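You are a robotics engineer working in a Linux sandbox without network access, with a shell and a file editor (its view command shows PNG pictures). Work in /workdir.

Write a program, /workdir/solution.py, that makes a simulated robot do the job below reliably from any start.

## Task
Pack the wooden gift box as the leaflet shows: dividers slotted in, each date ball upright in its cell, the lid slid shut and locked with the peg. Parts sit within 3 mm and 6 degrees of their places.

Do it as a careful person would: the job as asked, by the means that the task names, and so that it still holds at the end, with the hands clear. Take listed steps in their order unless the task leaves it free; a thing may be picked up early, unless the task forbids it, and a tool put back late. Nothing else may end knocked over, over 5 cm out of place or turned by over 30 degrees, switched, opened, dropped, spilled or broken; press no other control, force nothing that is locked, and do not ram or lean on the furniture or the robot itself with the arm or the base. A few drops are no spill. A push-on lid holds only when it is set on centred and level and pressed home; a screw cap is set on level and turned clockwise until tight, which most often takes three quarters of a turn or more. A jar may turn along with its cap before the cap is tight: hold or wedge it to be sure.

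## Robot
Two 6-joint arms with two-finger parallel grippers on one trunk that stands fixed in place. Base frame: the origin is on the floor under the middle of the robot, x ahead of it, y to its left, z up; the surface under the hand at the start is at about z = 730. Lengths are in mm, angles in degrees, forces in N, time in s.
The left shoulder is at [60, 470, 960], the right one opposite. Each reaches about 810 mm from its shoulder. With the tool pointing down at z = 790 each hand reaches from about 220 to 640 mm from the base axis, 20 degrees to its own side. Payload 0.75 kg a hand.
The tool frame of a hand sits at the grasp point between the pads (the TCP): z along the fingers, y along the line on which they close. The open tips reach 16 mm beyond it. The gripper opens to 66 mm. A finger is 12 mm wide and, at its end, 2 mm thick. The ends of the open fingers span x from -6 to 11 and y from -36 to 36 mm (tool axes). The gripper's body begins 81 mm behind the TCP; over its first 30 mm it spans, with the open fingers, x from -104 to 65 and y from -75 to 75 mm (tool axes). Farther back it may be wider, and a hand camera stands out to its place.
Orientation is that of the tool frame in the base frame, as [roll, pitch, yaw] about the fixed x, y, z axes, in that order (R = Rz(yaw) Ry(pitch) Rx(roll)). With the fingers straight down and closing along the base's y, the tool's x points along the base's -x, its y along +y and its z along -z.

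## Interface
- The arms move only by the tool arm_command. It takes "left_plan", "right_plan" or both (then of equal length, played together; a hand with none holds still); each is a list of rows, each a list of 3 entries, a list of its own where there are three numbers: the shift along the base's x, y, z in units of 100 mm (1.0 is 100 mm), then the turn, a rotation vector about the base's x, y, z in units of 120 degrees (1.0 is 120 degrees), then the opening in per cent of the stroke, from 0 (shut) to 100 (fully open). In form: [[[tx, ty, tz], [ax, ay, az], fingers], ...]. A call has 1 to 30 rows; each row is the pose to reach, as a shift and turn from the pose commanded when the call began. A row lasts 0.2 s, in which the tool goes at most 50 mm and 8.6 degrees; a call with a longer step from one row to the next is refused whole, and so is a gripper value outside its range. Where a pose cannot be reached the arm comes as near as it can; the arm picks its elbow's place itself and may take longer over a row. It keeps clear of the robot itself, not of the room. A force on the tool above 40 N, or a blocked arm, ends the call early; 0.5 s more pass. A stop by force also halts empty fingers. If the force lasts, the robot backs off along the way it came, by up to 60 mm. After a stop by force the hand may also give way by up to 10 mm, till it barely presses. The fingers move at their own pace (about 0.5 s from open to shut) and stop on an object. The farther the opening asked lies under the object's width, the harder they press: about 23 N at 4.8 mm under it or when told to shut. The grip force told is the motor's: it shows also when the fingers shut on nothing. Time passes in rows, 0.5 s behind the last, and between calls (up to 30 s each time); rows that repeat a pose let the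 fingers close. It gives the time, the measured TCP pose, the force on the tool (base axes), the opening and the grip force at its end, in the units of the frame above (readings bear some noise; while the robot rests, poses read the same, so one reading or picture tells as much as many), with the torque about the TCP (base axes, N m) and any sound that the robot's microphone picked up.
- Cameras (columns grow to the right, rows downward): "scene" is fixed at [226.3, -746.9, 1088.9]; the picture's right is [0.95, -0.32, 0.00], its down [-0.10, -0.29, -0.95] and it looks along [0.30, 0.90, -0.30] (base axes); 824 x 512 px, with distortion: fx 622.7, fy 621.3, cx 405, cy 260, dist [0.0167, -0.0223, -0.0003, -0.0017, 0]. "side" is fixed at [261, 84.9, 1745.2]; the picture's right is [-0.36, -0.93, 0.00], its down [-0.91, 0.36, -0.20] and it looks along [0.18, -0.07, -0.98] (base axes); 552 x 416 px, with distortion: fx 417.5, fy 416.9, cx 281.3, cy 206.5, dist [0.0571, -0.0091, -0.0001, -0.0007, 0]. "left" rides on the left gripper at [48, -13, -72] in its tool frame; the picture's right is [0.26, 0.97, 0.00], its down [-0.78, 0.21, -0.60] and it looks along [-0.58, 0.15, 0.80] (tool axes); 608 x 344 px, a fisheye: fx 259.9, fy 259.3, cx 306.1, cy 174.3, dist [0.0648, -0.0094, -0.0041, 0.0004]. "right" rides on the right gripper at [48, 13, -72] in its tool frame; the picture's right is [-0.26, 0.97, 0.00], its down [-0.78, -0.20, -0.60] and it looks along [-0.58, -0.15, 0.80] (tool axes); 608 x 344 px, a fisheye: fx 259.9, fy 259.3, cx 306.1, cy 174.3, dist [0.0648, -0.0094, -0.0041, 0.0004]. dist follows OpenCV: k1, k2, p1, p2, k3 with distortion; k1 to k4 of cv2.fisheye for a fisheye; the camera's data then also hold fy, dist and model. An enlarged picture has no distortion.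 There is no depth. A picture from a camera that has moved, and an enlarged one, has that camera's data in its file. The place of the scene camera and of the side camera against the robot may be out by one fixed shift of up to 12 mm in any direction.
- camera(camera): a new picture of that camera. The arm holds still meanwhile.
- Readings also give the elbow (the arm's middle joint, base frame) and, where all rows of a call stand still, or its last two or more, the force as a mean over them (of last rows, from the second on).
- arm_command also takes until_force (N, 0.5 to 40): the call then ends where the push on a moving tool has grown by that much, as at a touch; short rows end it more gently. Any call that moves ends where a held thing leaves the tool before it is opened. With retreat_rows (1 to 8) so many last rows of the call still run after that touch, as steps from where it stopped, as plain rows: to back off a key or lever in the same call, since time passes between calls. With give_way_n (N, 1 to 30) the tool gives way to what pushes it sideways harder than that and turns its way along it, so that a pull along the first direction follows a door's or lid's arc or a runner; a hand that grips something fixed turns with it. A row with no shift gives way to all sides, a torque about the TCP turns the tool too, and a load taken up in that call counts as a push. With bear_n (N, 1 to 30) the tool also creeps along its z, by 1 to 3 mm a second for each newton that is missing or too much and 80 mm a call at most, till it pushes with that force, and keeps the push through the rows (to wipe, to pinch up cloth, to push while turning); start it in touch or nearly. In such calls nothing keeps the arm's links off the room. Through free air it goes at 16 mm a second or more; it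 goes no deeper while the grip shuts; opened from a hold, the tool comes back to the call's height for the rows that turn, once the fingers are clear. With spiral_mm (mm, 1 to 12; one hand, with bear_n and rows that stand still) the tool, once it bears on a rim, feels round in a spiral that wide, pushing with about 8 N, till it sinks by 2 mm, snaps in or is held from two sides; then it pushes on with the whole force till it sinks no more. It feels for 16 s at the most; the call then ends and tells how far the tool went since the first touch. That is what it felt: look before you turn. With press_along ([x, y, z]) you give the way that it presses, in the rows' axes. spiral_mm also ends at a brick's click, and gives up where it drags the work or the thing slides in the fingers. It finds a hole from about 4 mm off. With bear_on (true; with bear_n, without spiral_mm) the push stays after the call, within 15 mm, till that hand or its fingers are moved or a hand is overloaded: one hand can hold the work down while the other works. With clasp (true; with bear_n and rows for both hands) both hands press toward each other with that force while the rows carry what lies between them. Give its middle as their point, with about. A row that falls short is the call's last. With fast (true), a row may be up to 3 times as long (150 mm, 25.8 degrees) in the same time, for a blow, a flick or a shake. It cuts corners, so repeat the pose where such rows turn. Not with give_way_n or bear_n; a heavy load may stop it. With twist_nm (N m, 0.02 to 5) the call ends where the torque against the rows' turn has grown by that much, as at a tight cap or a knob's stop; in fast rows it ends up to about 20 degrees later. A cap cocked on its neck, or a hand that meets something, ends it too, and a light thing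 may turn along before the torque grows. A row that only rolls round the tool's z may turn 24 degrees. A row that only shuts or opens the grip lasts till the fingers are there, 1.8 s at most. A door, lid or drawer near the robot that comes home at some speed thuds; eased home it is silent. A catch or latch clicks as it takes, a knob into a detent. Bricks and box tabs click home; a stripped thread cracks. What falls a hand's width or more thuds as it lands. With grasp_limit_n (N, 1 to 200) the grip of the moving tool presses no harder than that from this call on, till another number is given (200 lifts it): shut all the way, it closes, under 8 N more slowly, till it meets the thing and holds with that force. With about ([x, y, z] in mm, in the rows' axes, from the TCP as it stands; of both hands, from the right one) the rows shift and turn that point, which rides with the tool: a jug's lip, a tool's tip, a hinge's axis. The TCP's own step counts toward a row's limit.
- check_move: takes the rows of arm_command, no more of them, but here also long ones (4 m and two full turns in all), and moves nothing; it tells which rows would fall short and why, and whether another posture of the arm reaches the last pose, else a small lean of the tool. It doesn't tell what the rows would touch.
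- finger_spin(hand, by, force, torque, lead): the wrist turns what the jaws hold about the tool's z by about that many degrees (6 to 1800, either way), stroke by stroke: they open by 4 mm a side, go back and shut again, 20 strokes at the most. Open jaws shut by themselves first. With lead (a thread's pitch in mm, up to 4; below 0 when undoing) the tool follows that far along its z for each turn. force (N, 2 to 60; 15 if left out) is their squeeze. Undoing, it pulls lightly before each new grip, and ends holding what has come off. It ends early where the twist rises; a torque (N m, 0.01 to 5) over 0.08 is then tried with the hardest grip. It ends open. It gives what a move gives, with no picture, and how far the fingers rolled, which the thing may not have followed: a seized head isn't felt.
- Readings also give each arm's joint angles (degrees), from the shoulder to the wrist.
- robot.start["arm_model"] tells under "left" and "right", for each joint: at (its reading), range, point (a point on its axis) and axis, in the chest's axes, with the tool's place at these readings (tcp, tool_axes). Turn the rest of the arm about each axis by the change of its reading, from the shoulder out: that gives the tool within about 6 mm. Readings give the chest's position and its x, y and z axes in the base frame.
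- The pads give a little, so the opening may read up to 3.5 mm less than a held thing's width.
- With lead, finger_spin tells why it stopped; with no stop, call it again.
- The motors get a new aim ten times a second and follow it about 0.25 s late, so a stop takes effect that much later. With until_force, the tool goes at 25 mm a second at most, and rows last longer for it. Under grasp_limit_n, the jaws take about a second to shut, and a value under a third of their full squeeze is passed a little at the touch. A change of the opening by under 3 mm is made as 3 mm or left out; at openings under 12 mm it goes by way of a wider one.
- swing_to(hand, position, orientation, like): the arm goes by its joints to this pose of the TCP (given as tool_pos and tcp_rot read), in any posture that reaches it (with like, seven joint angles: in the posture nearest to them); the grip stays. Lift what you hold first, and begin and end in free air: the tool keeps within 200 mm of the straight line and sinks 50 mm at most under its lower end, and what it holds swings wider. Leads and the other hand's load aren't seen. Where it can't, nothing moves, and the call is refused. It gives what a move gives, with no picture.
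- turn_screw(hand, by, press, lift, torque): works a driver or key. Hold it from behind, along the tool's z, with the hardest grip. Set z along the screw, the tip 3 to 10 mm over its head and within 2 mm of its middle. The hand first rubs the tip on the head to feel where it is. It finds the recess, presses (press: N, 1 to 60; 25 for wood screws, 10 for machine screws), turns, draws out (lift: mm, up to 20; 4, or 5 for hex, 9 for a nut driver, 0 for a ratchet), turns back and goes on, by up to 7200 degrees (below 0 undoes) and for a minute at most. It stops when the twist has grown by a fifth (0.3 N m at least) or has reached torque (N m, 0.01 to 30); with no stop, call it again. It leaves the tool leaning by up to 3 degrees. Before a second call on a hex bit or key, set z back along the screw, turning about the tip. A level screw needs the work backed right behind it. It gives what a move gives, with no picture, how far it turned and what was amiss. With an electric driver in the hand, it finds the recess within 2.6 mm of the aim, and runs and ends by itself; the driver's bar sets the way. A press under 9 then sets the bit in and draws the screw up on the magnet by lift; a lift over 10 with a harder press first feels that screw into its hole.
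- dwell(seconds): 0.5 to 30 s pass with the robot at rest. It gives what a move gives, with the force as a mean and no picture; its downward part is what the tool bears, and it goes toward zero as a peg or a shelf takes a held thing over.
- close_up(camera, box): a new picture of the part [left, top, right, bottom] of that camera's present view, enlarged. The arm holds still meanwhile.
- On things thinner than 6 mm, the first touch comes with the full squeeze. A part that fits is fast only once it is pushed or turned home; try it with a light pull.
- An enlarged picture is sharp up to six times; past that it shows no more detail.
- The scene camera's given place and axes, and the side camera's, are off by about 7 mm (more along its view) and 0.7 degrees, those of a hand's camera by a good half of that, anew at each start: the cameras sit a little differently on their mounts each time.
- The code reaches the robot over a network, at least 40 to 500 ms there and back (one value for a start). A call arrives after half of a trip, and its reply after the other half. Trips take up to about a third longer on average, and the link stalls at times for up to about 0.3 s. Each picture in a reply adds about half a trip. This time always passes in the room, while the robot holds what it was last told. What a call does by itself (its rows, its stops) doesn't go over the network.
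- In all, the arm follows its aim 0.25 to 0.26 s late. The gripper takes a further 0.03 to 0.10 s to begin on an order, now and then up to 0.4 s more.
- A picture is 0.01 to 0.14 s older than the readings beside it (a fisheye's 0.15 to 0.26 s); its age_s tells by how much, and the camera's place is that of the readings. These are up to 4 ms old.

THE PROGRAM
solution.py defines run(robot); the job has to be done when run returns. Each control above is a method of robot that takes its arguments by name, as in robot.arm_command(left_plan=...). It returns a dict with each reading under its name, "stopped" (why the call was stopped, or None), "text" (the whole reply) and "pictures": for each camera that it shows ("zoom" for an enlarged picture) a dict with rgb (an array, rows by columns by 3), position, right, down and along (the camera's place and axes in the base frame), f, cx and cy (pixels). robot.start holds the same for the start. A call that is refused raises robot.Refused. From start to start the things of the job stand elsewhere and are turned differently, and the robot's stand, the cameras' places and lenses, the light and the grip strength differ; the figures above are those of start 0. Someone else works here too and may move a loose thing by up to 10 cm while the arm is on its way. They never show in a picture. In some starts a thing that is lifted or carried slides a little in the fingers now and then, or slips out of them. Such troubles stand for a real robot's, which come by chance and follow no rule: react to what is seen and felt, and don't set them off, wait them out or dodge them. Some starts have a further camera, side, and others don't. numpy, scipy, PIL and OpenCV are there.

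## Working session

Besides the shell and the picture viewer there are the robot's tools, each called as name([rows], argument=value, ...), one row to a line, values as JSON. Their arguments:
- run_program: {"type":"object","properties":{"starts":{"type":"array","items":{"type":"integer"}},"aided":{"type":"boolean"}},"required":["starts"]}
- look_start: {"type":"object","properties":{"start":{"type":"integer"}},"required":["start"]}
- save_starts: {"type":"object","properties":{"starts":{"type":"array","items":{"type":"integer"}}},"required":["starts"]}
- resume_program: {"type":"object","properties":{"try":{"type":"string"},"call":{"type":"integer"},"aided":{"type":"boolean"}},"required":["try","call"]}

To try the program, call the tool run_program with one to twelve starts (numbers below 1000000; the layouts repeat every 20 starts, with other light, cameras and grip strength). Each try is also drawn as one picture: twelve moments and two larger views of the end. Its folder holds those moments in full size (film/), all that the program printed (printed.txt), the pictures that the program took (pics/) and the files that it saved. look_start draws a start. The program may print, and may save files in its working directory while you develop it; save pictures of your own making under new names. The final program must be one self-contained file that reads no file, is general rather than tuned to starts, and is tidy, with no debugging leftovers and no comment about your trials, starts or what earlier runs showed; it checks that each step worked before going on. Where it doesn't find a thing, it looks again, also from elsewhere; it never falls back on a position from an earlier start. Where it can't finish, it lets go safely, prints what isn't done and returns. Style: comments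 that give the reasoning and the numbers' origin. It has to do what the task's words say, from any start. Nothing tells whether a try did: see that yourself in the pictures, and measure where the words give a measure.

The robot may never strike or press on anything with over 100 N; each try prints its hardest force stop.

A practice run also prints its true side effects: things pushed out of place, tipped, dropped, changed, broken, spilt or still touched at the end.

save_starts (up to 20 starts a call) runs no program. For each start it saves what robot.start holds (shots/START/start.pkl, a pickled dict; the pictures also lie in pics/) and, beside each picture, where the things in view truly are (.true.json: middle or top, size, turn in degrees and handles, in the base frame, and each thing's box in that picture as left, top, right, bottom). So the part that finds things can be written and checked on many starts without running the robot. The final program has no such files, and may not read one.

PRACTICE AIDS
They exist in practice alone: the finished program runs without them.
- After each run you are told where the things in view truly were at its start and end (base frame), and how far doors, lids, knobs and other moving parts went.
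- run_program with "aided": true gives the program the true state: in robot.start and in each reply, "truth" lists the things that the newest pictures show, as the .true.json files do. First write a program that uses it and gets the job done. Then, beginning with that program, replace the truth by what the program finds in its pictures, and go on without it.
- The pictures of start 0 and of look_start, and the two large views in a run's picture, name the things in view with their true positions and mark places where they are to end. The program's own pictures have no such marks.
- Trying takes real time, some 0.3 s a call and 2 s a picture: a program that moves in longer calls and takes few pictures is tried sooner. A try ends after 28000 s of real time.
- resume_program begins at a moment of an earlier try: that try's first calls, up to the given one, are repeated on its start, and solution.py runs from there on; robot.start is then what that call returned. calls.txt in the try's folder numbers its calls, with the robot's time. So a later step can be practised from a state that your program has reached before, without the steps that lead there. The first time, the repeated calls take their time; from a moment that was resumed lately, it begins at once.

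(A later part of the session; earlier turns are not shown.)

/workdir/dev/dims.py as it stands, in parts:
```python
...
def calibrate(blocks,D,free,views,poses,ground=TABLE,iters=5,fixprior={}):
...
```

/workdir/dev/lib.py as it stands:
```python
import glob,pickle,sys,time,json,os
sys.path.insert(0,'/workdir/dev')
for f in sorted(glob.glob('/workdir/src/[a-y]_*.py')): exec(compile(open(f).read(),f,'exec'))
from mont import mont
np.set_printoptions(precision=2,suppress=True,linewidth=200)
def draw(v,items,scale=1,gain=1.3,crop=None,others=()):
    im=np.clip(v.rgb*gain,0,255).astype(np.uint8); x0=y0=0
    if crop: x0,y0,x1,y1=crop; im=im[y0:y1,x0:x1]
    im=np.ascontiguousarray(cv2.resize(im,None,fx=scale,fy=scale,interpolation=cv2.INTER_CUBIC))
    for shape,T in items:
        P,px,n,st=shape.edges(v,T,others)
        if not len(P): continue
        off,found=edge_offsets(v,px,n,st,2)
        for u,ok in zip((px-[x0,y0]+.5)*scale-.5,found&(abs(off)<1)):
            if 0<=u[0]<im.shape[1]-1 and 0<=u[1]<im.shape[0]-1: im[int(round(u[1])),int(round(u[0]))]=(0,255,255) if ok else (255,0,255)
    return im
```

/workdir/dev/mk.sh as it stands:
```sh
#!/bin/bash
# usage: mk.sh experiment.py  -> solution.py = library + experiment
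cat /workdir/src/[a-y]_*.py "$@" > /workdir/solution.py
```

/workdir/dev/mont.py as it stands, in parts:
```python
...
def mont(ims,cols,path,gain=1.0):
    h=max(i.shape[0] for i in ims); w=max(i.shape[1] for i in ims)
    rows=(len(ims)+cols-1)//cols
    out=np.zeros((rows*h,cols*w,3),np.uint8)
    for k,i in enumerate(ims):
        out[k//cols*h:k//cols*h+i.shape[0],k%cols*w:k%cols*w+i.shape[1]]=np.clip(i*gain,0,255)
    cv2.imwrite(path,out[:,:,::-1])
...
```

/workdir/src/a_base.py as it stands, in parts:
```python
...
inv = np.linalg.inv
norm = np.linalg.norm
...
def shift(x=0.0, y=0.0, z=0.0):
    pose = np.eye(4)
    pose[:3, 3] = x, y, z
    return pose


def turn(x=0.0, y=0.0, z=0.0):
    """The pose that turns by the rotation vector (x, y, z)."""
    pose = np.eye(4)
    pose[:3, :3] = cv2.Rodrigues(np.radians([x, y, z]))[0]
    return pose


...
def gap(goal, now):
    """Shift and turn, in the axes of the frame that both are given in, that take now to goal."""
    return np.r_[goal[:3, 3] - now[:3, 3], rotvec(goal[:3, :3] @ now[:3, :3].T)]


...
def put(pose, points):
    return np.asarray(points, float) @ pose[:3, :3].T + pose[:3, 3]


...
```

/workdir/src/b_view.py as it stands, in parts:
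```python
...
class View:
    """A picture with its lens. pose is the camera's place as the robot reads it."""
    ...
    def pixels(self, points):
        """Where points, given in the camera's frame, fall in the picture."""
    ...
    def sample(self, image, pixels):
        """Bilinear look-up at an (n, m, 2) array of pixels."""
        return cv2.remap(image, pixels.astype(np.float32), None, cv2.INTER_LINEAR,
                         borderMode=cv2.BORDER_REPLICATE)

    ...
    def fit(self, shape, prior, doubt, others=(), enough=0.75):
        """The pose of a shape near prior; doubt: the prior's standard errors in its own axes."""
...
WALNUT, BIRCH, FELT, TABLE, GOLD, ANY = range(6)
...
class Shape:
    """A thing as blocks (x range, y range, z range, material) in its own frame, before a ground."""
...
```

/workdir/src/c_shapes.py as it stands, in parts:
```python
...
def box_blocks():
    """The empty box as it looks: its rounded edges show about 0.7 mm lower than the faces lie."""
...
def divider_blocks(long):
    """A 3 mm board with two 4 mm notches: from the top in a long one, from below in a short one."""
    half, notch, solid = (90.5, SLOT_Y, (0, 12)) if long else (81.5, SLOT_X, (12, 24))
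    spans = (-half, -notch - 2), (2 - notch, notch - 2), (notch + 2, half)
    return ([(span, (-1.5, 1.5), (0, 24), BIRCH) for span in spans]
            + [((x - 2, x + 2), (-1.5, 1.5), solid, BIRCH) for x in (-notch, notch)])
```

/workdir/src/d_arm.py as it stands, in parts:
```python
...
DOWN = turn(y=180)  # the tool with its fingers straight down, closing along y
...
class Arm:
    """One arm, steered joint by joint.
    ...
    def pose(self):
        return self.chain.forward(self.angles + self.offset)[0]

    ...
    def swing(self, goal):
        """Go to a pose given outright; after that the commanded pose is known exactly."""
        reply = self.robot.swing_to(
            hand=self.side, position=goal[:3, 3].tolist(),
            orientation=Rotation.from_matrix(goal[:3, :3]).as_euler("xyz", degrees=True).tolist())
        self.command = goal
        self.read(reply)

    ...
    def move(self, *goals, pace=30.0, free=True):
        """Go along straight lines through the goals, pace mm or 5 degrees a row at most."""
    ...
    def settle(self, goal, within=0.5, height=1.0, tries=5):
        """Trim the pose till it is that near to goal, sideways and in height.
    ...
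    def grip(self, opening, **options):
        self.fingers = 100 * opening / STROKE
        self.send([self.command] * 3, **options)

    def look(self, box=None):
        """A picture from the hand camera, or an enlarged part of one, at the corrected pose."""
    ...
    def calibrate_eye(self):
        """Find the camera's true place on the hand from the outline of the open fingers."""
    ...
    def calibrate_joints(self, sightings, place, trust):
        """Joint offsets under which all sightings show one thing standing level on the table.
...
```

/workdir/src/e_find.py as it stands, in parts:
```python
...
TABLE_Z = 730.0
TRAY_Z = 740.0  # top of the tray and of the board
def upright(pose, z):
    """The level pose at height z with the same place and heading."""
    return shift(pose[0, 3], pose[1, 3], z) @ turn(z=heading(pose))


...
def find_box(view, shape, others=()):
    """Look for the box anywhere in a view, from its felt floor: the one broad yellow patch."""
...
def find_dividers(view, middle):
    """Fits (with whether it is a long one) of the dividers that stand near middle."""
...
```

View /workdir/start0/pics/000_scene.png

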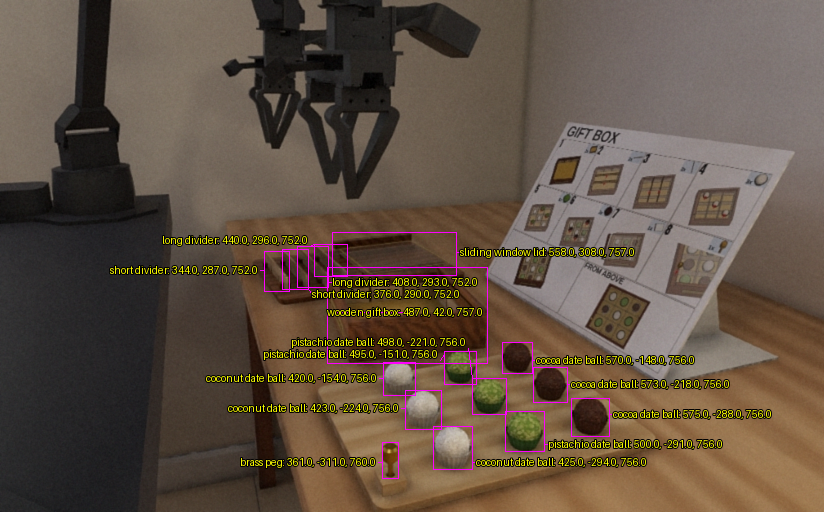

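```bash
cd /workdir; cat dev/mont.py; python -c "
import pickle
P=pickle.load(open('runs/004_start9/pics.pkl','rb'))
for k,v in P.items(): print(k,v['rgb'].shape,[round(x) for x in v['position']],round(v['f']))
"; cat shots/0/pics/*scene*.true.json | head -c 3500
```

```text
import sys,pickle,cv2,numpy as np
def mont(ims,cols,path,gain=1.0):
    h=max(i.shape[0] for i in ims); w=max(i.shape[1] for i in ims)
    rows=(len(ims)+cols-1)//cols
    out=np.zeros((rows*h,cols*w,3),np.uint8)
    for k,i in enumerate(ims):
        out[k//cols*h:k//cols*h+i.shape[0],k%cols*w:k%cols*w+i.shape[1]]=np.clip(i*gain,0,255)
    cv2.imwrite(path,out[:,:,::-1])
if __name__=='__main__':
    P=pickle.load(open(sys.argv[1],'rb')); cols=int(sys.argv[2])
    mont([P[n]['rgb'] for n in sys.argv[3:]],cols,'pics/m.png',1.3)
trayA_f (344, 608, 3) [310, 319, 990] 260
trayA_z0 (608, 608, 3) [310, 319, 990] 339
trayA_z1 (608, 608, 3) [310, 319, 990] 656
trayB_f (344, 608, 3) [253, 321, 899] 260
trayB_z0 (608, 608, 3) [253, 321, 899] 339
trayB_z1 (608, 608, 3) [253, 321, 899] 656
trayC_f (344, 608, 3) [384, 401, 946] 260
trayC_z0 (608, 608, 3) [384, 401, 946] 339
trayC_z1 (608, 608, 3) [384, 401, 946] 656
lidA_f (344, 608, 3) [481, 330, 952] 260
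lidA_z0 (608, 608, 3) [481, 330, 952] 339
lidA_z1 (608, 608, 3) [481, 330, 952] 656
lidB_f (344, 608, 3) [536, 429, 928] 260
lidB_z0 (608, 608, 3) [536, 429, 928] 339
lidB_z1 (608, 608, 3) [536, 429, 928] 656
lidC_f (344, 608, 3) [558, 283, 933] 260
lidC_z0 (608, 608, 3) [558, 283, 933] 339
lidC_z1 (608, 608, 3) [558, 283, 933] 656
boxA_f (344, 608, 3) [398, 89, 972] 260
boxA_z0 (608, 608, 3) [398, 89, 972] 339
boxA_z1 (608, 608, 3) [398, 89, 972] 656
boxB_f (344, 608, 3) [456, 200, 924] 260
boxB_z0 (608, 608, 3) [456, 200, 924] 339
boxB_z1 (608, 608, 3) [456, 200, 924] 656
boxC_f (344, 608, 3) [448, 44, 922] 260
boxC_z0 (608, 608, 3) [448, 44, 922] 339
boxC_z1 (608, 608, 3) [448, 44, 922] 656
boxD_f (344, 608, 3) [416, 140, 893] 260
boxD_z0 (608, 608, 3) [416, 140, 893] 339
boxD_z1 (608, 608, 3) [416, 140, 893] 656
boxE_f (344, 608, 3) [348, 151, 896] 260
boxE_z0 (608, 608, 3) [348, 151, 896] 339
boxE_z1 (608, 608, 3) [348, 151, 896] 656
boxF_f (344, 608, 3) [454, 298, 878] 260
boxF_z0 (608, 608, 3) [454, 298, 878] 339
boxF_z1 (608, 608, 3) [454, 298, 878] 656
boxG_f (344, 608, 3) [436, -129, 926] 260
boxG_z0 (608, 608, 3) [436, -129, 926] 339
boxG_z1 (608, 608, 3) [436, -129, 926] 656
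ballA_f (344, 608, 3) [390, -204, 915] 260
ballA_z0 (608, 608, 3) [390, -204, 915] 339
ballA_z1 (608, 608, 3) [390, -204, 915] 656
pegA_f (344, 608, 3) [314, -290, 891] 260
pegA_z0 (608, 608, 3) [314, -290, 891] 339
pegA_z1 (608, 608, 3) [314, -291, 891] 656
scene_f (512, 824, 3) [477, -770, 1103] 633
scene_box (511, 824, 3) [477, -770, 1103] 2690
scene_tray (511, 824, 3) [477, -770, 1103] 3868
scene_lid (511, 824, 3) [477, -770, 1103] 4014
scene_peg (511, 824, 3) [477, -770, 1103] 3737
{"time_s": 0.0, "things": [{"name": "wooden gift box", "centre": [487.0, 42.0, 757.0], "size": [205.0, 182.0, 55.0], "yaw": -94.0, "tilt": 0, "foot_top_z": [730.0, 785.0], "box": [327, 267, 487, 363]}, {"name": "long divider", "centre": [408.0, 293.0, 752.0], "size": [181.0, 3.0, 24.0], "yaw": -85.0, "tilt": 0, "foot_top_z": [740.0, 764.0], "box": [297, 246, 328, 287]}, {"name": "short divider", "centre": [344.0, 287.0, 752.0], "size": [163.0, 3.0, 24.0], "yaw": -85.0, "tilt": 0, "foot_top_z": [740.0, 764.0], "box": [264, 251, 289, 291]}, {"name": "long divider", "centre": [440.0, 296.0, 752.0], "size": [181.0, 3.0, 24.0], "yaw": -85.0, "tilt": 0, "foot_top_z": [740.0, 764.0], "box": [314, 244, 347, 276]}, {"name": "short divider", "centre": [376.0, 290.0, 752.0], "size": [163.0, 3.0, 24.0], "yaw": -85.0, "tilt": 0, "foot_top_z": [740.0, 764.0], "box": [282, 249, 308, 289]}, {"name": "coconut date ball", "centre": [420.0, -154.0, 756.0], "size": [35.0, 35.0, 33.0], "yaw": -88.0, "tilt": 0, "foot_top_z": [740.0, 773.0], "box": [383, 362, 415, 395]}, {"name": "coconut date ball", "centre": [423.0, -224.0, 756.0], "size": [35.0, 35.0, 33.0], "yaw": -88.0, "tilt": 0, "foot_top_z": [740.0, 773.0], "box": [405, 390, 441, 429]}, {"name": "coconut date ball", "centre": [425.0, -294.0, 756.0], "size":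 [35.0, 35.0, 33.0], "yaw": -88.0, "tilt": 0, "foot_top_z": [740.0, 773.0], "box": [433, 426, 472, 469]}, {"name": "pistachio date ball", "centre": [495.0, -151.0, 756.0], "size": [35.0, 35.0, 33.0], "yaw": -88.0, "tilt": 0, "foot_top_z": [740.0, 773.0], "box": [444, 351, 476, 384]}, {"name": "pistachio date ball", "centre": [498.0, -221.0, 756.0], "size": [35.0, 35.0, 33.0], "yaw": -88.0, "tilt": 0, "foot_top_z": [740.0, 773.0], "box": [472, 378, 506, 414]}, {"name": "pistachio date ball", "centre": [500.0, -291.0, 756.0], "size": [35.0, 35.0, 33.0], "yaw": -88.0, "tilt": 0, "foot_top_z": [740.0, 773.0], "box": [505, 411, 544, 451]}, {"name": "cocoa date ball", "centre": [570.0, -148.0, 756.0], "size": [35.0, 35.0, 33.0], "yaw": -88.0, "tilt": 0, "foot_top_z": [740.0, 773.0], "box": [502, 342, 532, 373]}, {"name": "cocoa date ball", "centre": [573.0, -218.0, 756.0], "size": [35.0, 35.0, 33.0], "yaw": -88.0, "tilt": 0, "foot_top_z": [740.0, 773.0], "box": [533, 367, 567, 402]}, {"name": "cocoa date ball", "centre": [575.0, -288.0, 756.0], "size": [35.0, 35.0, 33.0], "yaw": -88.0, "tilt": 0, "foot_top_z": [740.0, 773.0], "box": [571, 398, 609, 436]}, {"name": "sliding window lid", "centre": [558.0, 308.0, 757.0], "size": [199.0, 170.0, 14.0], "yaw": -85.0, "tilt": 0, "foot_top_z": [750.0, 764.0], "box": [332, 232, 456, 275]}, {"name": "brass peg", "centre": [361.0, -311.0, 760.0], "size": [14.0, 14.0, 40.0], "yaw": -88.0, "tilt": 0, "foot_top_z": [740.0, 780.0], "box": [382, 442, 398, 478]}]}
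```

```bash
cd /workdir; python - <<'E'
import sys; sys.path.insert(0,'dev')
import pickle
from mont import mont
P=pickle.load(open('runs/004_start9/pics.pkl','rb'))
mont([P[n]['rgb'] for n in ['lidA_z0','lidB_z0','lidC_z0','lidB_z1']],2,'pics/m.png',1.4)
mont([P[n]['rgb'] for n in ['scene_lid']],1,'pics/m2.png',1.4)
E
```

```text
(no output)
```

View /workdir/pics/m.png

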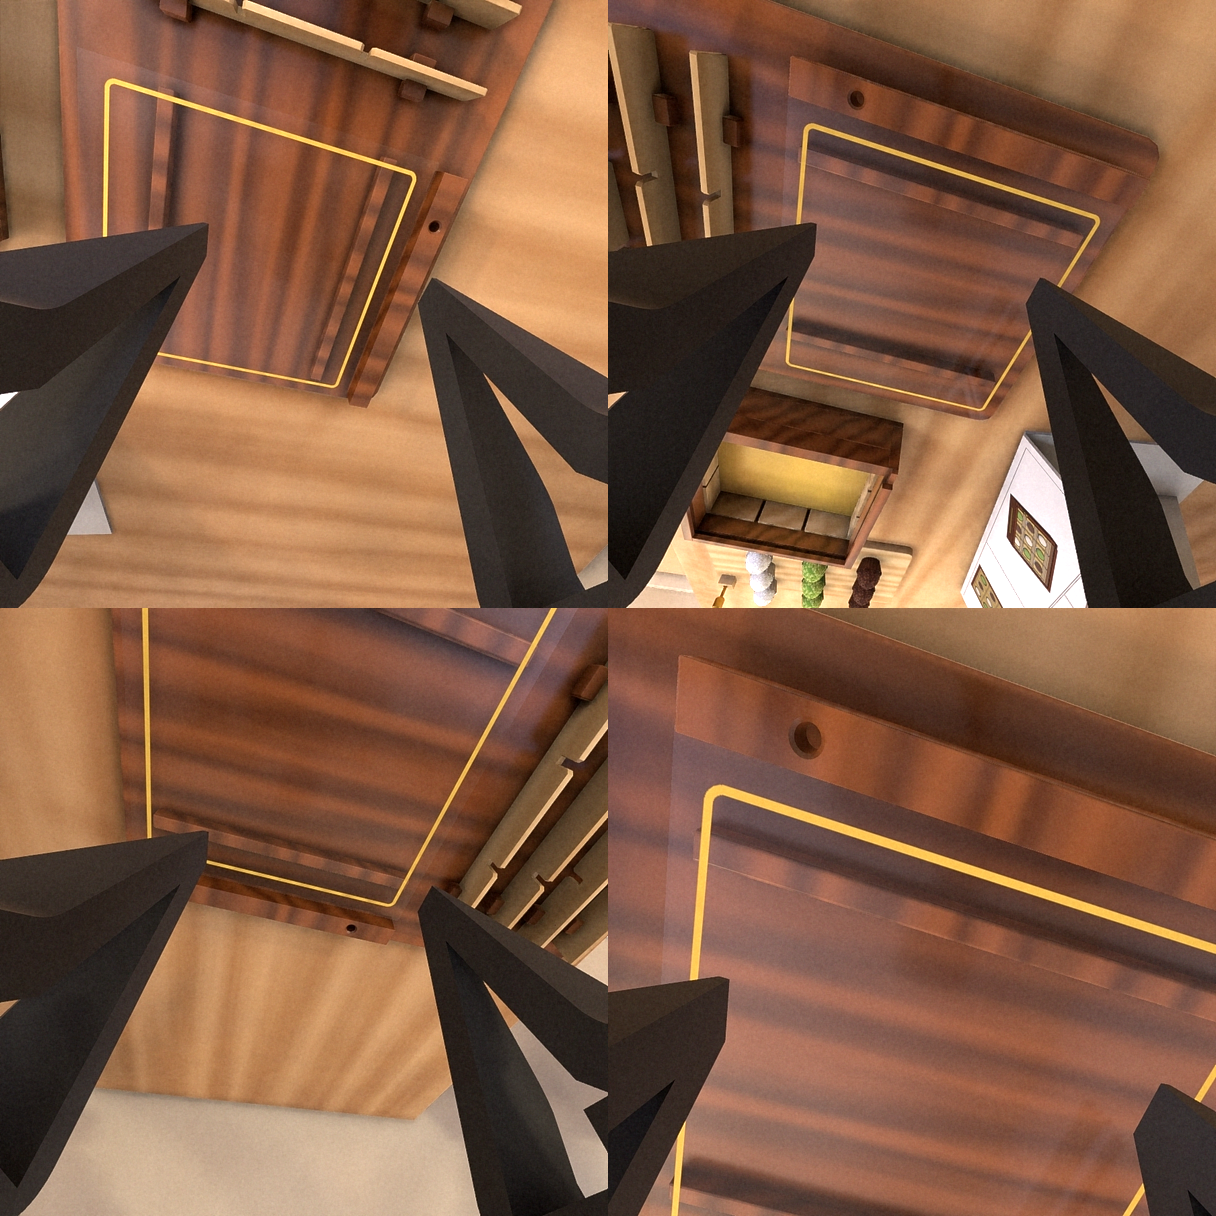

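View /workdir/pics/m2.png

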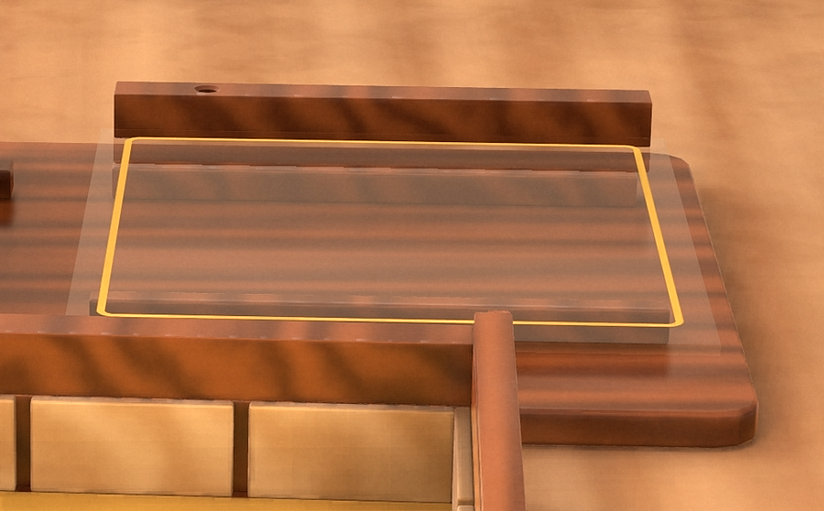

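```bash
cd /workdir; cat > dev/lidm.py <<'E'
from dims import *
P=pickle.load(open('runs/004_start9/pics.pkl','rb'))
def blocks(D):
    gx,gy,w=D['gx'],D['gy'],D['w']
    b=[]
    for s in (-1,1):
        b.append(((s*gx-w,s*gx+w),(-gy+4,gy-4),(-0.05,0),GOLD))
        b.append(((-gx+4,gx-4),(s*gy-w,s*gy+w),(-0.05,0),GOLD))
    return b
D=dict(gx=75,gy=81,w=1.0)
S=Shape(blocks(D),WALNUT)
T0=shift(552,319-5,753)@turn(z=-3)
names=['lidA_z0','lidB_z0','lidC_z0','lidB_z1','lidA_z1','scene_lid']
V=[View(P[n]) for n in names]; poses=[]
for n,v in zip(names,V):
    best=None
    for a in (0,-5,5):
        f=v.fit(S,T0@turn(z=a),[12,12,8,3,3,4],enough=.8)
        if best is None or f.share*f.count>best.share*best.count: best=f
    f=best; print(n,'%.2f'%f.share,f.count,gap(f.pose,T0)); poses.append(inv(v.pose)@f.pose)
use=[0,1,2,5]
D,ps=calibrate(blocks,D,['gy','w'],[V[i] for i in use],[poses[i] for i in use],WALNUT)
for i,p in zip(use,ps): poses[i]=p
pickle.dump((names,poses,D),open('dev/lidposes.pkl','wb'))
S=Shape(blocks(D),WALNUT)
mont([draw(v,[(S,p)])[::1,:608] for v,p in zip(V,poses)],3,'pics/m.png')
im=cv2.imread('pics/m.png'); cv2.imwrite('pics/m.png',cv2.resize(im,None,fx=.66,fy=.66,interpolation=cv2.INTER_AREA))
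E
python dev/lidm.py
```

```text
lidA_z0 0.58 427 [ 1.95 -0.02  2.66 -1.11 -0.9   1.86]
lidB_z0 0.61 477 [ 4.05 -4.44  4.07 -0.84 -0.61  1.74]
lidC_z0 0.65 334 [-1.75 -3.95  4.07 -1.06 -0.08  1.95]
lidB_z1 0.74 294 [ 4.76 -4.48  4.72 -0.72  0.3   1.67]
lidA_z1 0.91 289 [ 2.15 -3.51  9.09  0.82 -0.23  1.9 ]
scene_lid 0.66 548 [ -2.3  -23.36   9.37  -0.     0.27  -0.02]
0 med 0.499 3742
1 med 0.552 3827
2 med 0.518 3814
3 med 0.459 3812
4 med 0.45 3792
{'gy': '79.68(0.08)', 'w': '1.54(0.01)'}
```

```bash
cd /workdir; cat > dev/lidm2.py <<'E'
from lib import *
P=pickle.load(open('runs/004_start9/pics.pkl','rb'))
names,poses,D=pickle.load(open('dev/lidposes.pkl','rb'))
def rect(v,T,z,x0,x1,y0,y1,s):
    X,Y=np.meshgrid(np.arange(x0,x1,1/s),np.arange(y1,y0,-1/s))
    im=v.sample(v.rgb,v.pixels(put(T,np.stack([X,Y,X*0+z],-1))))
    im=np.clip(im*1.5,0,255).astype(np.uint8)
    for x in range(-100,101,10):
        if x0<x<x1: cv2.line(im,(int((x-x0)*s),0),(int((x-x0)*s),8),(0,255,255)); cv2.putText(im,str(x),(int((x-x0)*s)-10,20),0,.3,(0,255,255))
    for y in range(-120,121,10):
        if y0<y<y1: cv2.line(im,(0,int((y1-y)*s)),(8,int((y1-y)*s)),(0,255,255)); cv2.putText(im,str(y),(10,int((y1-y)*s)+3),0,.3,(0,255,255))
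    return im
ims=[]
for n in ['lidB_z0','lidA_z0']:
    v=View(P[n]); T=poses[names.index(n)]
    ims.append(rect(v,T,0,-100,100,-105,120,3))
mont(ims,2,'pics/m.png')
ims=[]
for n in ['lidB_z0','lidA_z0','lidC_z0','scene_lid']:
  for z in (11,):
    v=View(P[n]); T=poses[names.index(n)]
    ims.append(rect(v,T,z,-95,-35,75,115,10))
mont(ims,2,'pics/m2.png')
E
python dev/lidm2.py
```

```text
(no output)
```

View /workdir/pics/m.png

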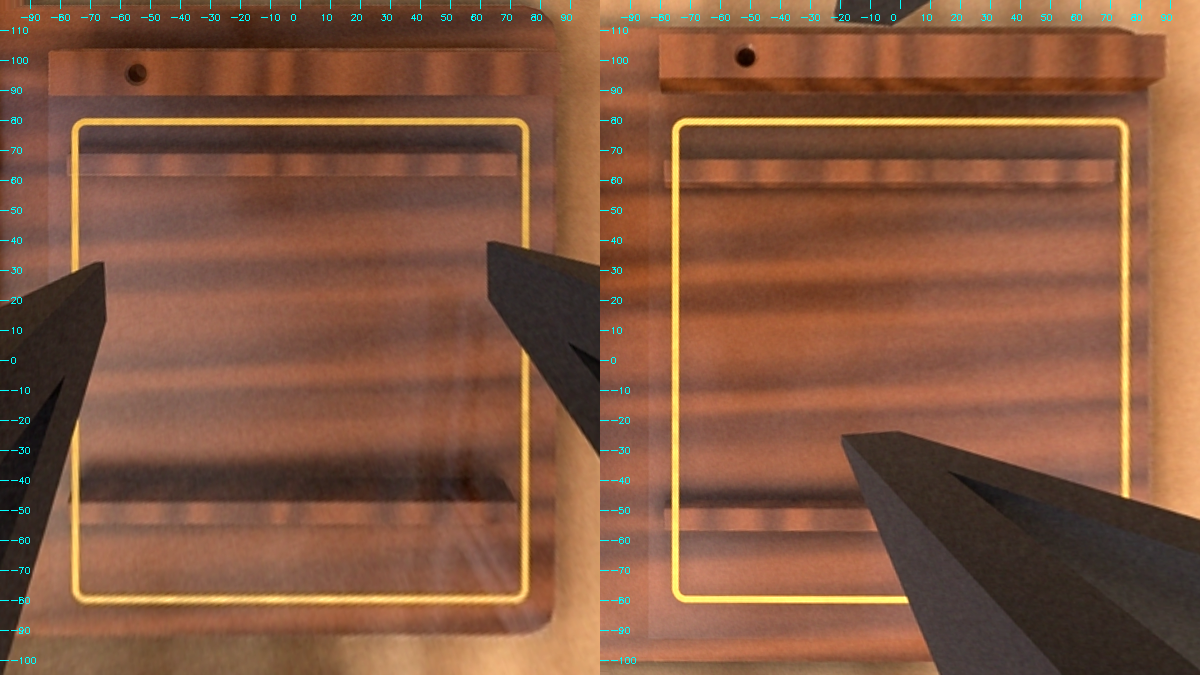

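View /workdir/pics/m2.png

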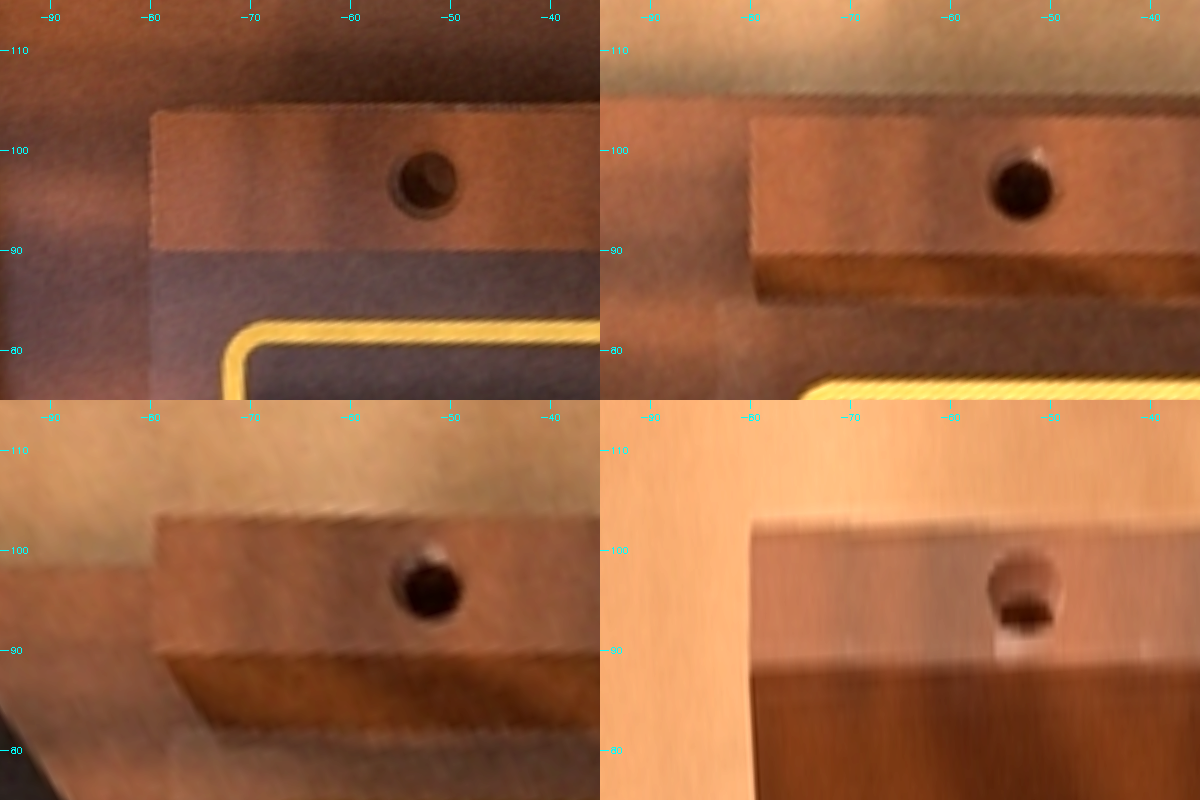

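```bash
cd /workdir; python - <<'E'
import sys; sys.path.insert(0,'dev')
import pickle
from mont import mont
P=pickle.load(open('runs/004_start9/pics.pkl','rb'))
mont([P[n]['rgb'][:,:608] if n!='scene_peg' else P[n]['rgb'][:,100:708] for n in ['ballA_z0','ballA_z1','pegA_z0','scene_peg']],2,'pics/m.png',1.2)
E
```

```text
(no output)
```

View /workdir/pics/m.png

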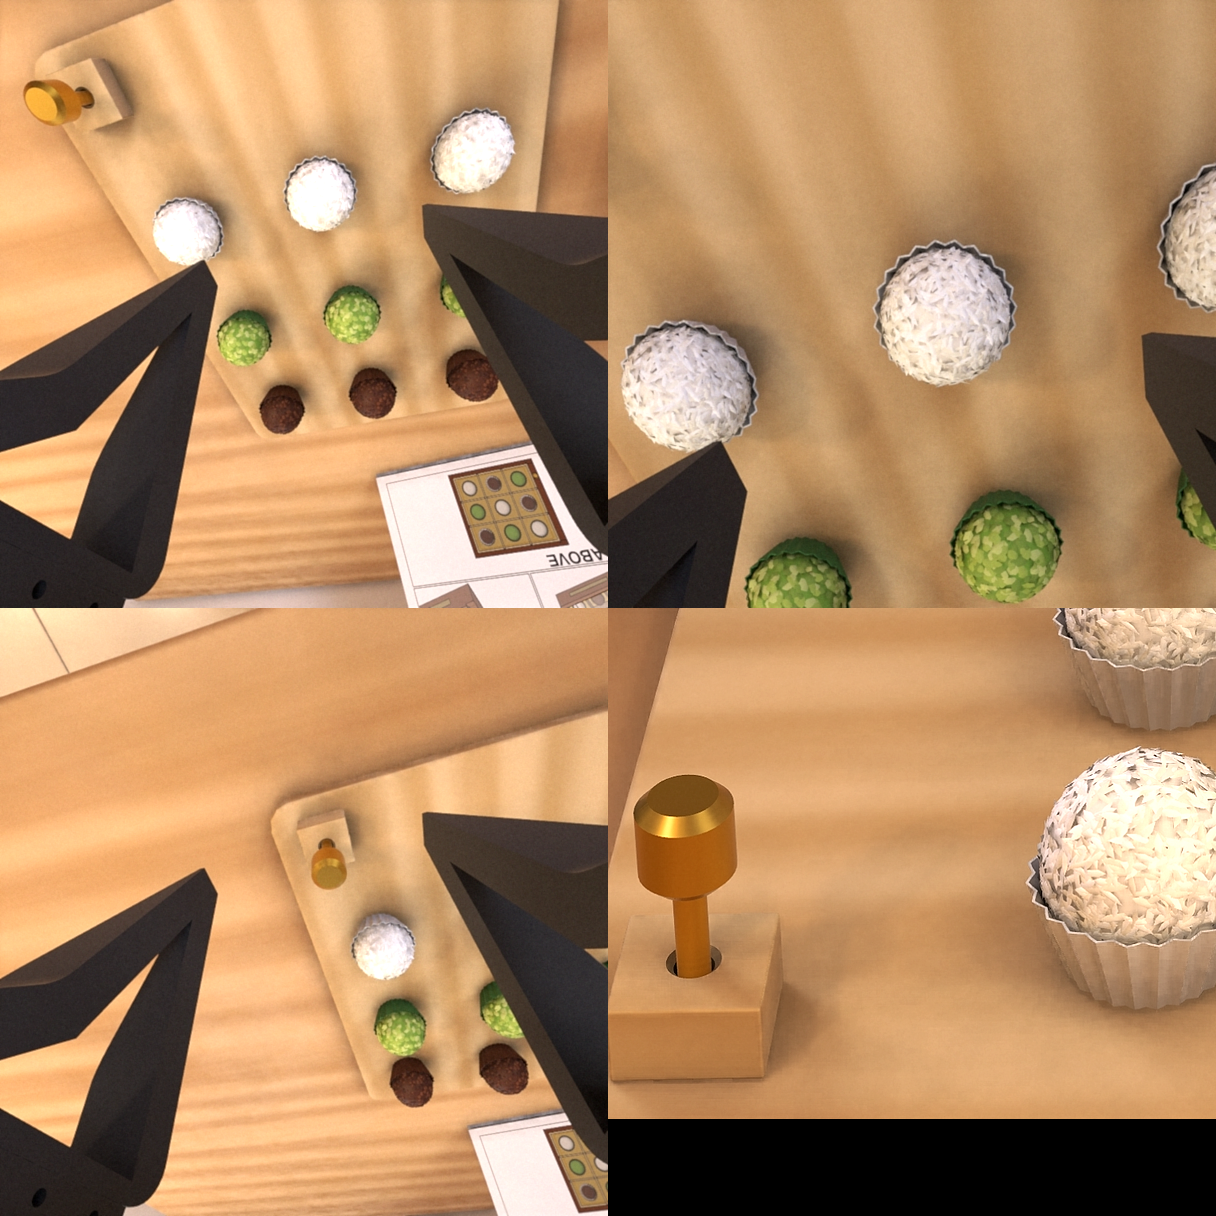

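```bash
cd /workdir; cat > dev/rec.py <<'E'


import pickle
np.set_printoptions(precision=2,suppress=True,linewidth=200)
REC={}
def keep(name,v,**kw):
    d=dict(v.__dict__); d['hands']=[p for _,p in v.hands]; d.pop('colour'); d.pop('blind'); d.update(kw); REC[name]=d
def scene(robot,name,p,half=130):
    v=View(robot.start['pictures']['scene']); c=v.pixels(put(inv(v.pose),np.array(p,float))); d=norm(v.pose[:3,3]-p); h=half*v.focal[0]/d
    r=robot.close_up(camera='scene',box=[int(c[0]-h),int(c[1]-h*.62),int(c[0]+h),int(c[1]+h*.62)]); keep(name,View(r['pictures']['zoom'])); return r
def truth(robot,name,r=None):
    r=r or robot.camera(camera='scene'); print('  T',[(t['name'][:5],t['centre'],t['yaw'],t['tilt']) for t in r.get('truth',[]) if any(n in t['name'] for n in name.split())])
def dump():
    pickle.dump(REC,open('out.pkl','wb'))
def run(robot):
    try: exp(robot)
    finally: dump()
def setup(robot):
    L=Arm(robot,'left'); R=Arm(robot,'right')
    L.swing(shift(440,110,950)@turn(y=10)@DOWN); R.swing(shift(420,-300,900)@DOWN)
    for A in (L,R): print(A.calibrate_eye(),A.eye[:3,3])
    S=Shape(box_blocks())
    f=find_box(L.look(),S); sg=[]; W=upright(f.pose,TABLE_Z)
    def sight(A,f,trust):
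        sg.append((A.angles,inv(A.pose)@f.pose,f.spread)); return A.calibrate_joints(sg,W,trust)
    W=sight(L,f,50)
    for g in (shift(-110,60,170)@turn(z=-25)@DOWN, shift(-20,150,150)@turn(z=-80)@DOWN,shift(-86,20,130)@turn(x=-15)@turn(z=-90)@DOWN):
        L.move(W@g); W=sight(L,L.look().fit(S,W,[6,6,3,1,1,2]),50)
    G=shift(-86,0,47)@turn(x=-15)@turn(z=-90)@DOWN
    L.grip(30); L.move(W@shift(0,0,35)@G); L.move(W@G,pace=12); L.settle(W@G,1.5,2); L.grip(0)
    T=shift(376,34,730)
    L.move(T@inv(W)@L.pose,pace=8,free=False); L.grip(30); L.move(shift(0,0,60)@L.pose); L.grip(66)
    L.move(T@shift(0,90,160)@turn(z=-90)@DOWN); f=L.look().fit(S,T,[5,5,1,.5,.5,3]); W=f.pose; print(f.share,gap(W,T))
    return L,R,S,W
E
cat > dev/e4.py <<'E'
def exp(robot):
    L,R,S,W=setup(robot)
    L.move(shift(390,350,930)@turn(z=-90)@DOWN); v=L.look()
    ds=find_dividers(v,(390,300))
    longs=sorted([f.pose for f,l in ds if l],key=lambda p:p[0,3]); print(len(ds),len(longs))
    DS=Shape(divider_blocks(True),WALNUT,2.0)
    G=shift(-3,0,27)@turn(x=180)
    D=upright(longs[-1],TRAY_Z)
    L.move(shift(0,0,45)@D@G); v=L.look(); f=v.fit(DS,D,[3,3,2,.5,.5,1]); keep('pre',v,fit=f.pose); print('pre',f.share,gap(f.pose,D),f.spread)
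    D=f.pose
    L.grip(22); L.move(D@G,pace=12); L.settle(D@G,1,1); v=L.look(); keep('at',v,fit=D); L.grip(0); print(L.opening,L.reply['left_grasp_force'])
    v=L.look(); keep('gripped',v,fit=D)
    H=inv(L.pose)@D
    L.move(shift(0,0,40)@L.pose,pace=15)
    v=L.look(); keep('held',v,fit=L.pose@H); v=L.look([220,0,460,150]); keep('heldz',v,fit=L.pose@H)
    f=v.fit(DS,L.pose@H,[2,1,1,1,1,1]); print('held',f.share,f.count,gap(inv(L.pose)@f.pose,H),f.spread)
    if f.share>.6: H=inv(L.pose)@f.pose
    P=W@shift(26.5,0,6)@turn(z=90)
    L.move(shift(0,0,40)@L.pose,P@shift(0,0,70)@inv(H))
    for z,a in ((54,0),(54,15),(30,15)):
        g=P@shift(0,0,z)@turn(z=a)@inv(H); L.move(g,pace=10); L.settle(g,1,1)
        v=L.look(); f=v.fit(S,W,[2,2,1,.5,.5,1],[(DS,L.pose@H)]); keep(f'box{z}_{a}',v,fit=L.pose@H,box=f.pose); print(z,a,f.share,f.count,gap(f.pose,W),f.spread)
        if f.share>.6: W=f.pose; P=W@shift(26.5,0,6)@turn(z=90)
        v=L.look([100,0,510,200]); f=v.fit(S,W,[2,2,1,.5,.5,1],[(DS,L.pose@H)]); keep(f'boxz{z}_{a}',v,fit=L.pose@H,box=f.pose); print(z,a,f.share,f.count,gap(f.pose,W),f.spread)
    scene(robot,'s1',W[:3,3]+(0,0,40))
E
dev/mk.sh dev/rec.py dev/e4.py
```

```text
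(no output)
```

run_program(starts=[3], aided=true)

```text
start 3: the program ran to its end; ended at 63 s after 50 calls; force stops 0; side effects: gift long1 is still touched; picture: runs/008_start3/film.png
truly, at the start (base frame, mm): wooden gift box middle [479.0, 50.0, 757.0], turned -89.0 degrees; long divider middle [419.0, 290.0, 752.0], turned -90.0 degrees; short divider middle [355.0, 290.0, 752.0], turned -90.0 degrees; long divider middle [451.0, 290.0, 752.0], turned -90.0 degrees; short divider middle [387.0, 290.0, 752.0], turned -90.0 degrees; coconut date ball middle [448.0, -135.0, 756.0], turned -90.0 degrees; coconut date ball middle [448.0, -205.0, 756.0], turned -90.0 degrees; coconut date ball middle [448.0, -275.0, 756.0], turned -90.0 degrees; pistachio date ball middle [523.0, -135.0, 756.0], turned -90.0 degrees; pistachio date ball middle [523.0, -205.0, 756.0], turned -90.0 degrees; pistachio date ball middle [523.0, -275.0, 756.0], turned -90.0 degrees; cocoa date ball middle [598.0, -135.0, 756.0], turned -90.0 degrees; cocoa date ball middle [598.0, -205.0, 756.0], turned -90.0 degrees; cocoa date ball middle [598.0, -275.0, 756.0], turned -90.0 degrees; sliding window lid middle [570.0, 290.0, 757.0], turned -90.0 degrees; brass peg middle [383.0, -291.0, 760.0], turned -90.0 degrees
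truly, at the end (base frame, mm): wooden gift box middle [381.0, 32.0, 757.0], turned -89.0 degrees; long divider middle [418.0, 290.0, 752.0], turned -90.0 degrees; short divider middle [354.0, 290.0, 752.0], turned -90.0 degrees; long divider middle [409.0, 29.0, 778.0], turned -74.0 degrees; short divider middle [386.0, 290.0, 752.0], turned -90.0 degrees; coconut date ball middle [448.0, -135.0, 756.0], turned -90.0 degrees; coconut date ball middle [448.0, -205.0, 756.0], turned -90.0 degrees; coconut date ball middle [448.0, -275.0, 756.0], turned -90.0 degrees; pistachio date ball middle [523.0, -135.0, 756.0], turned -90.0 degrees; pistachio date ball middle [523.0, -205.0, 756.0], turned -90.0 degrees; pistachio date ball middle [523.0, -275.0, 756.0], turned -90.0 degrees; cocoa date ball middle [598.0, -135.0, 756.0], turned -90.0 degrees; cocoa date ball middle [598.0, -205.0, 756.0], turned -90.0 degrees; cocoa date ball middle [598.0, -275.0, 756.0], turned -90.0 degrees; sliding window lid middle [570.0, 290.0, 757.0], turned -90.0 degrees; brass peg middle [383.0, -291.0, 760.0], turned -90.0 degrees
True [ 50.65 -15.76 -72.29]
True [ 49.97  17.42 -77.17]
0.8846153846153846 [ 4.56  5.35  1.15 -0.2   0.26  1.08]
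4 2
pre 0.9924242424242424 [-0.13 -0.07 -0.88  0.2   0.54 -0.29] [0.61 0.16 1.17 0.26 0.45 0.1 ]
1.8 26.5
held 0.9552238805970149 64 [-0.57 -0.29 -0.03  0.18  0.2  -0.19] [0.39 0.15 0.96 0.24 0.74 0.14]
54 0 0.8936170212765957 336 [ 0.71 -0.49 -1.05 -0.13 -0.02  0.01] [0.1  0.13 0.12 0.1  0.21 0.07]
54 0 0.9592529711375212 565 [-0.1   0.    1.11  0.04  0.02 -0.02] [0.04 0.03 0.04 0.04 0.07 0.02]
54 15 0.9053398058252428 373 [ 0.13 -0.31  1.11 -0.06  0.05  0.02] [0.09 0.12 0.07 0.1  0.16 0.05]
54 15 0.95 532 [-0.61  0.36  0.04  0.09  0.04 -0.01] [0.04 0.03 0.04 0.04 0.07 0.02]
30 15 0.9198966408268734 356 [-0.3   0.19 -0.03  0.04 -0.03 -0.06] [0.1  0.12 0.06 0.09 0.15 0.05]
30 15 0.9517543859649122 434 [-0.34  0.13  0.02 -0.03 -0.03 -0.04] [0.05 0.03 0.04 0.04 0.07 0.02]
```

```bash
cd /workdir; cat >> dev/lib.py <<'E'
def load(path):
    out={}
    for k,d in pickle.load(open(path if path.endswith('pkl') else path+'/out.pkl','rb')).items():
        if not isinstance(d,dict) or 'rgb' not in d: out[k]=d; continue
        v=View(dict(rgb=d['rgb'],f=1,cx=0,cy=0,position=[0,0,0],right=[1,0,0],down=[0,1,0],along=[0,0,1]))
        for a,b in d.items(): setattr(v,{'fit':'fitted'}.get(a,a),b)
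        v.tool=v.hands[0] if v.hands else None; v.hands=[]
        out[k]=v
    return out
def show(v,items=(),**kw): return draw(v,[(s,inv(v.pose)@p) for s,p in items],**kw)
def fitw(im,w): return cv2.resize(im,(w,int(im.shape[0]*w/im.shape[1])),interpolation=cv2.INTER_AREA)
E
python - <<'E'
import sys; sys.path.insert(0,'dev')
from lib import *
R=load('runs/008_start3'); DS=Shape(divider_blocks(True),WALNUT,2.0); S=Shape(box_blocks())
ims=[show(R[k],[(DS,R[k].fitted)]) for k in ('pre','at','held','heldz')]+[show(R[k],[(DS,R[k].fitted),(S,R[k].box)]) for k in ('box54_0','boxz54_0','box30_15')]+[fitw(show(R['s1']),608)]
mont([i[:380] for i in ims],2,'pics/m.png')
E
```

```text
(no output)
```

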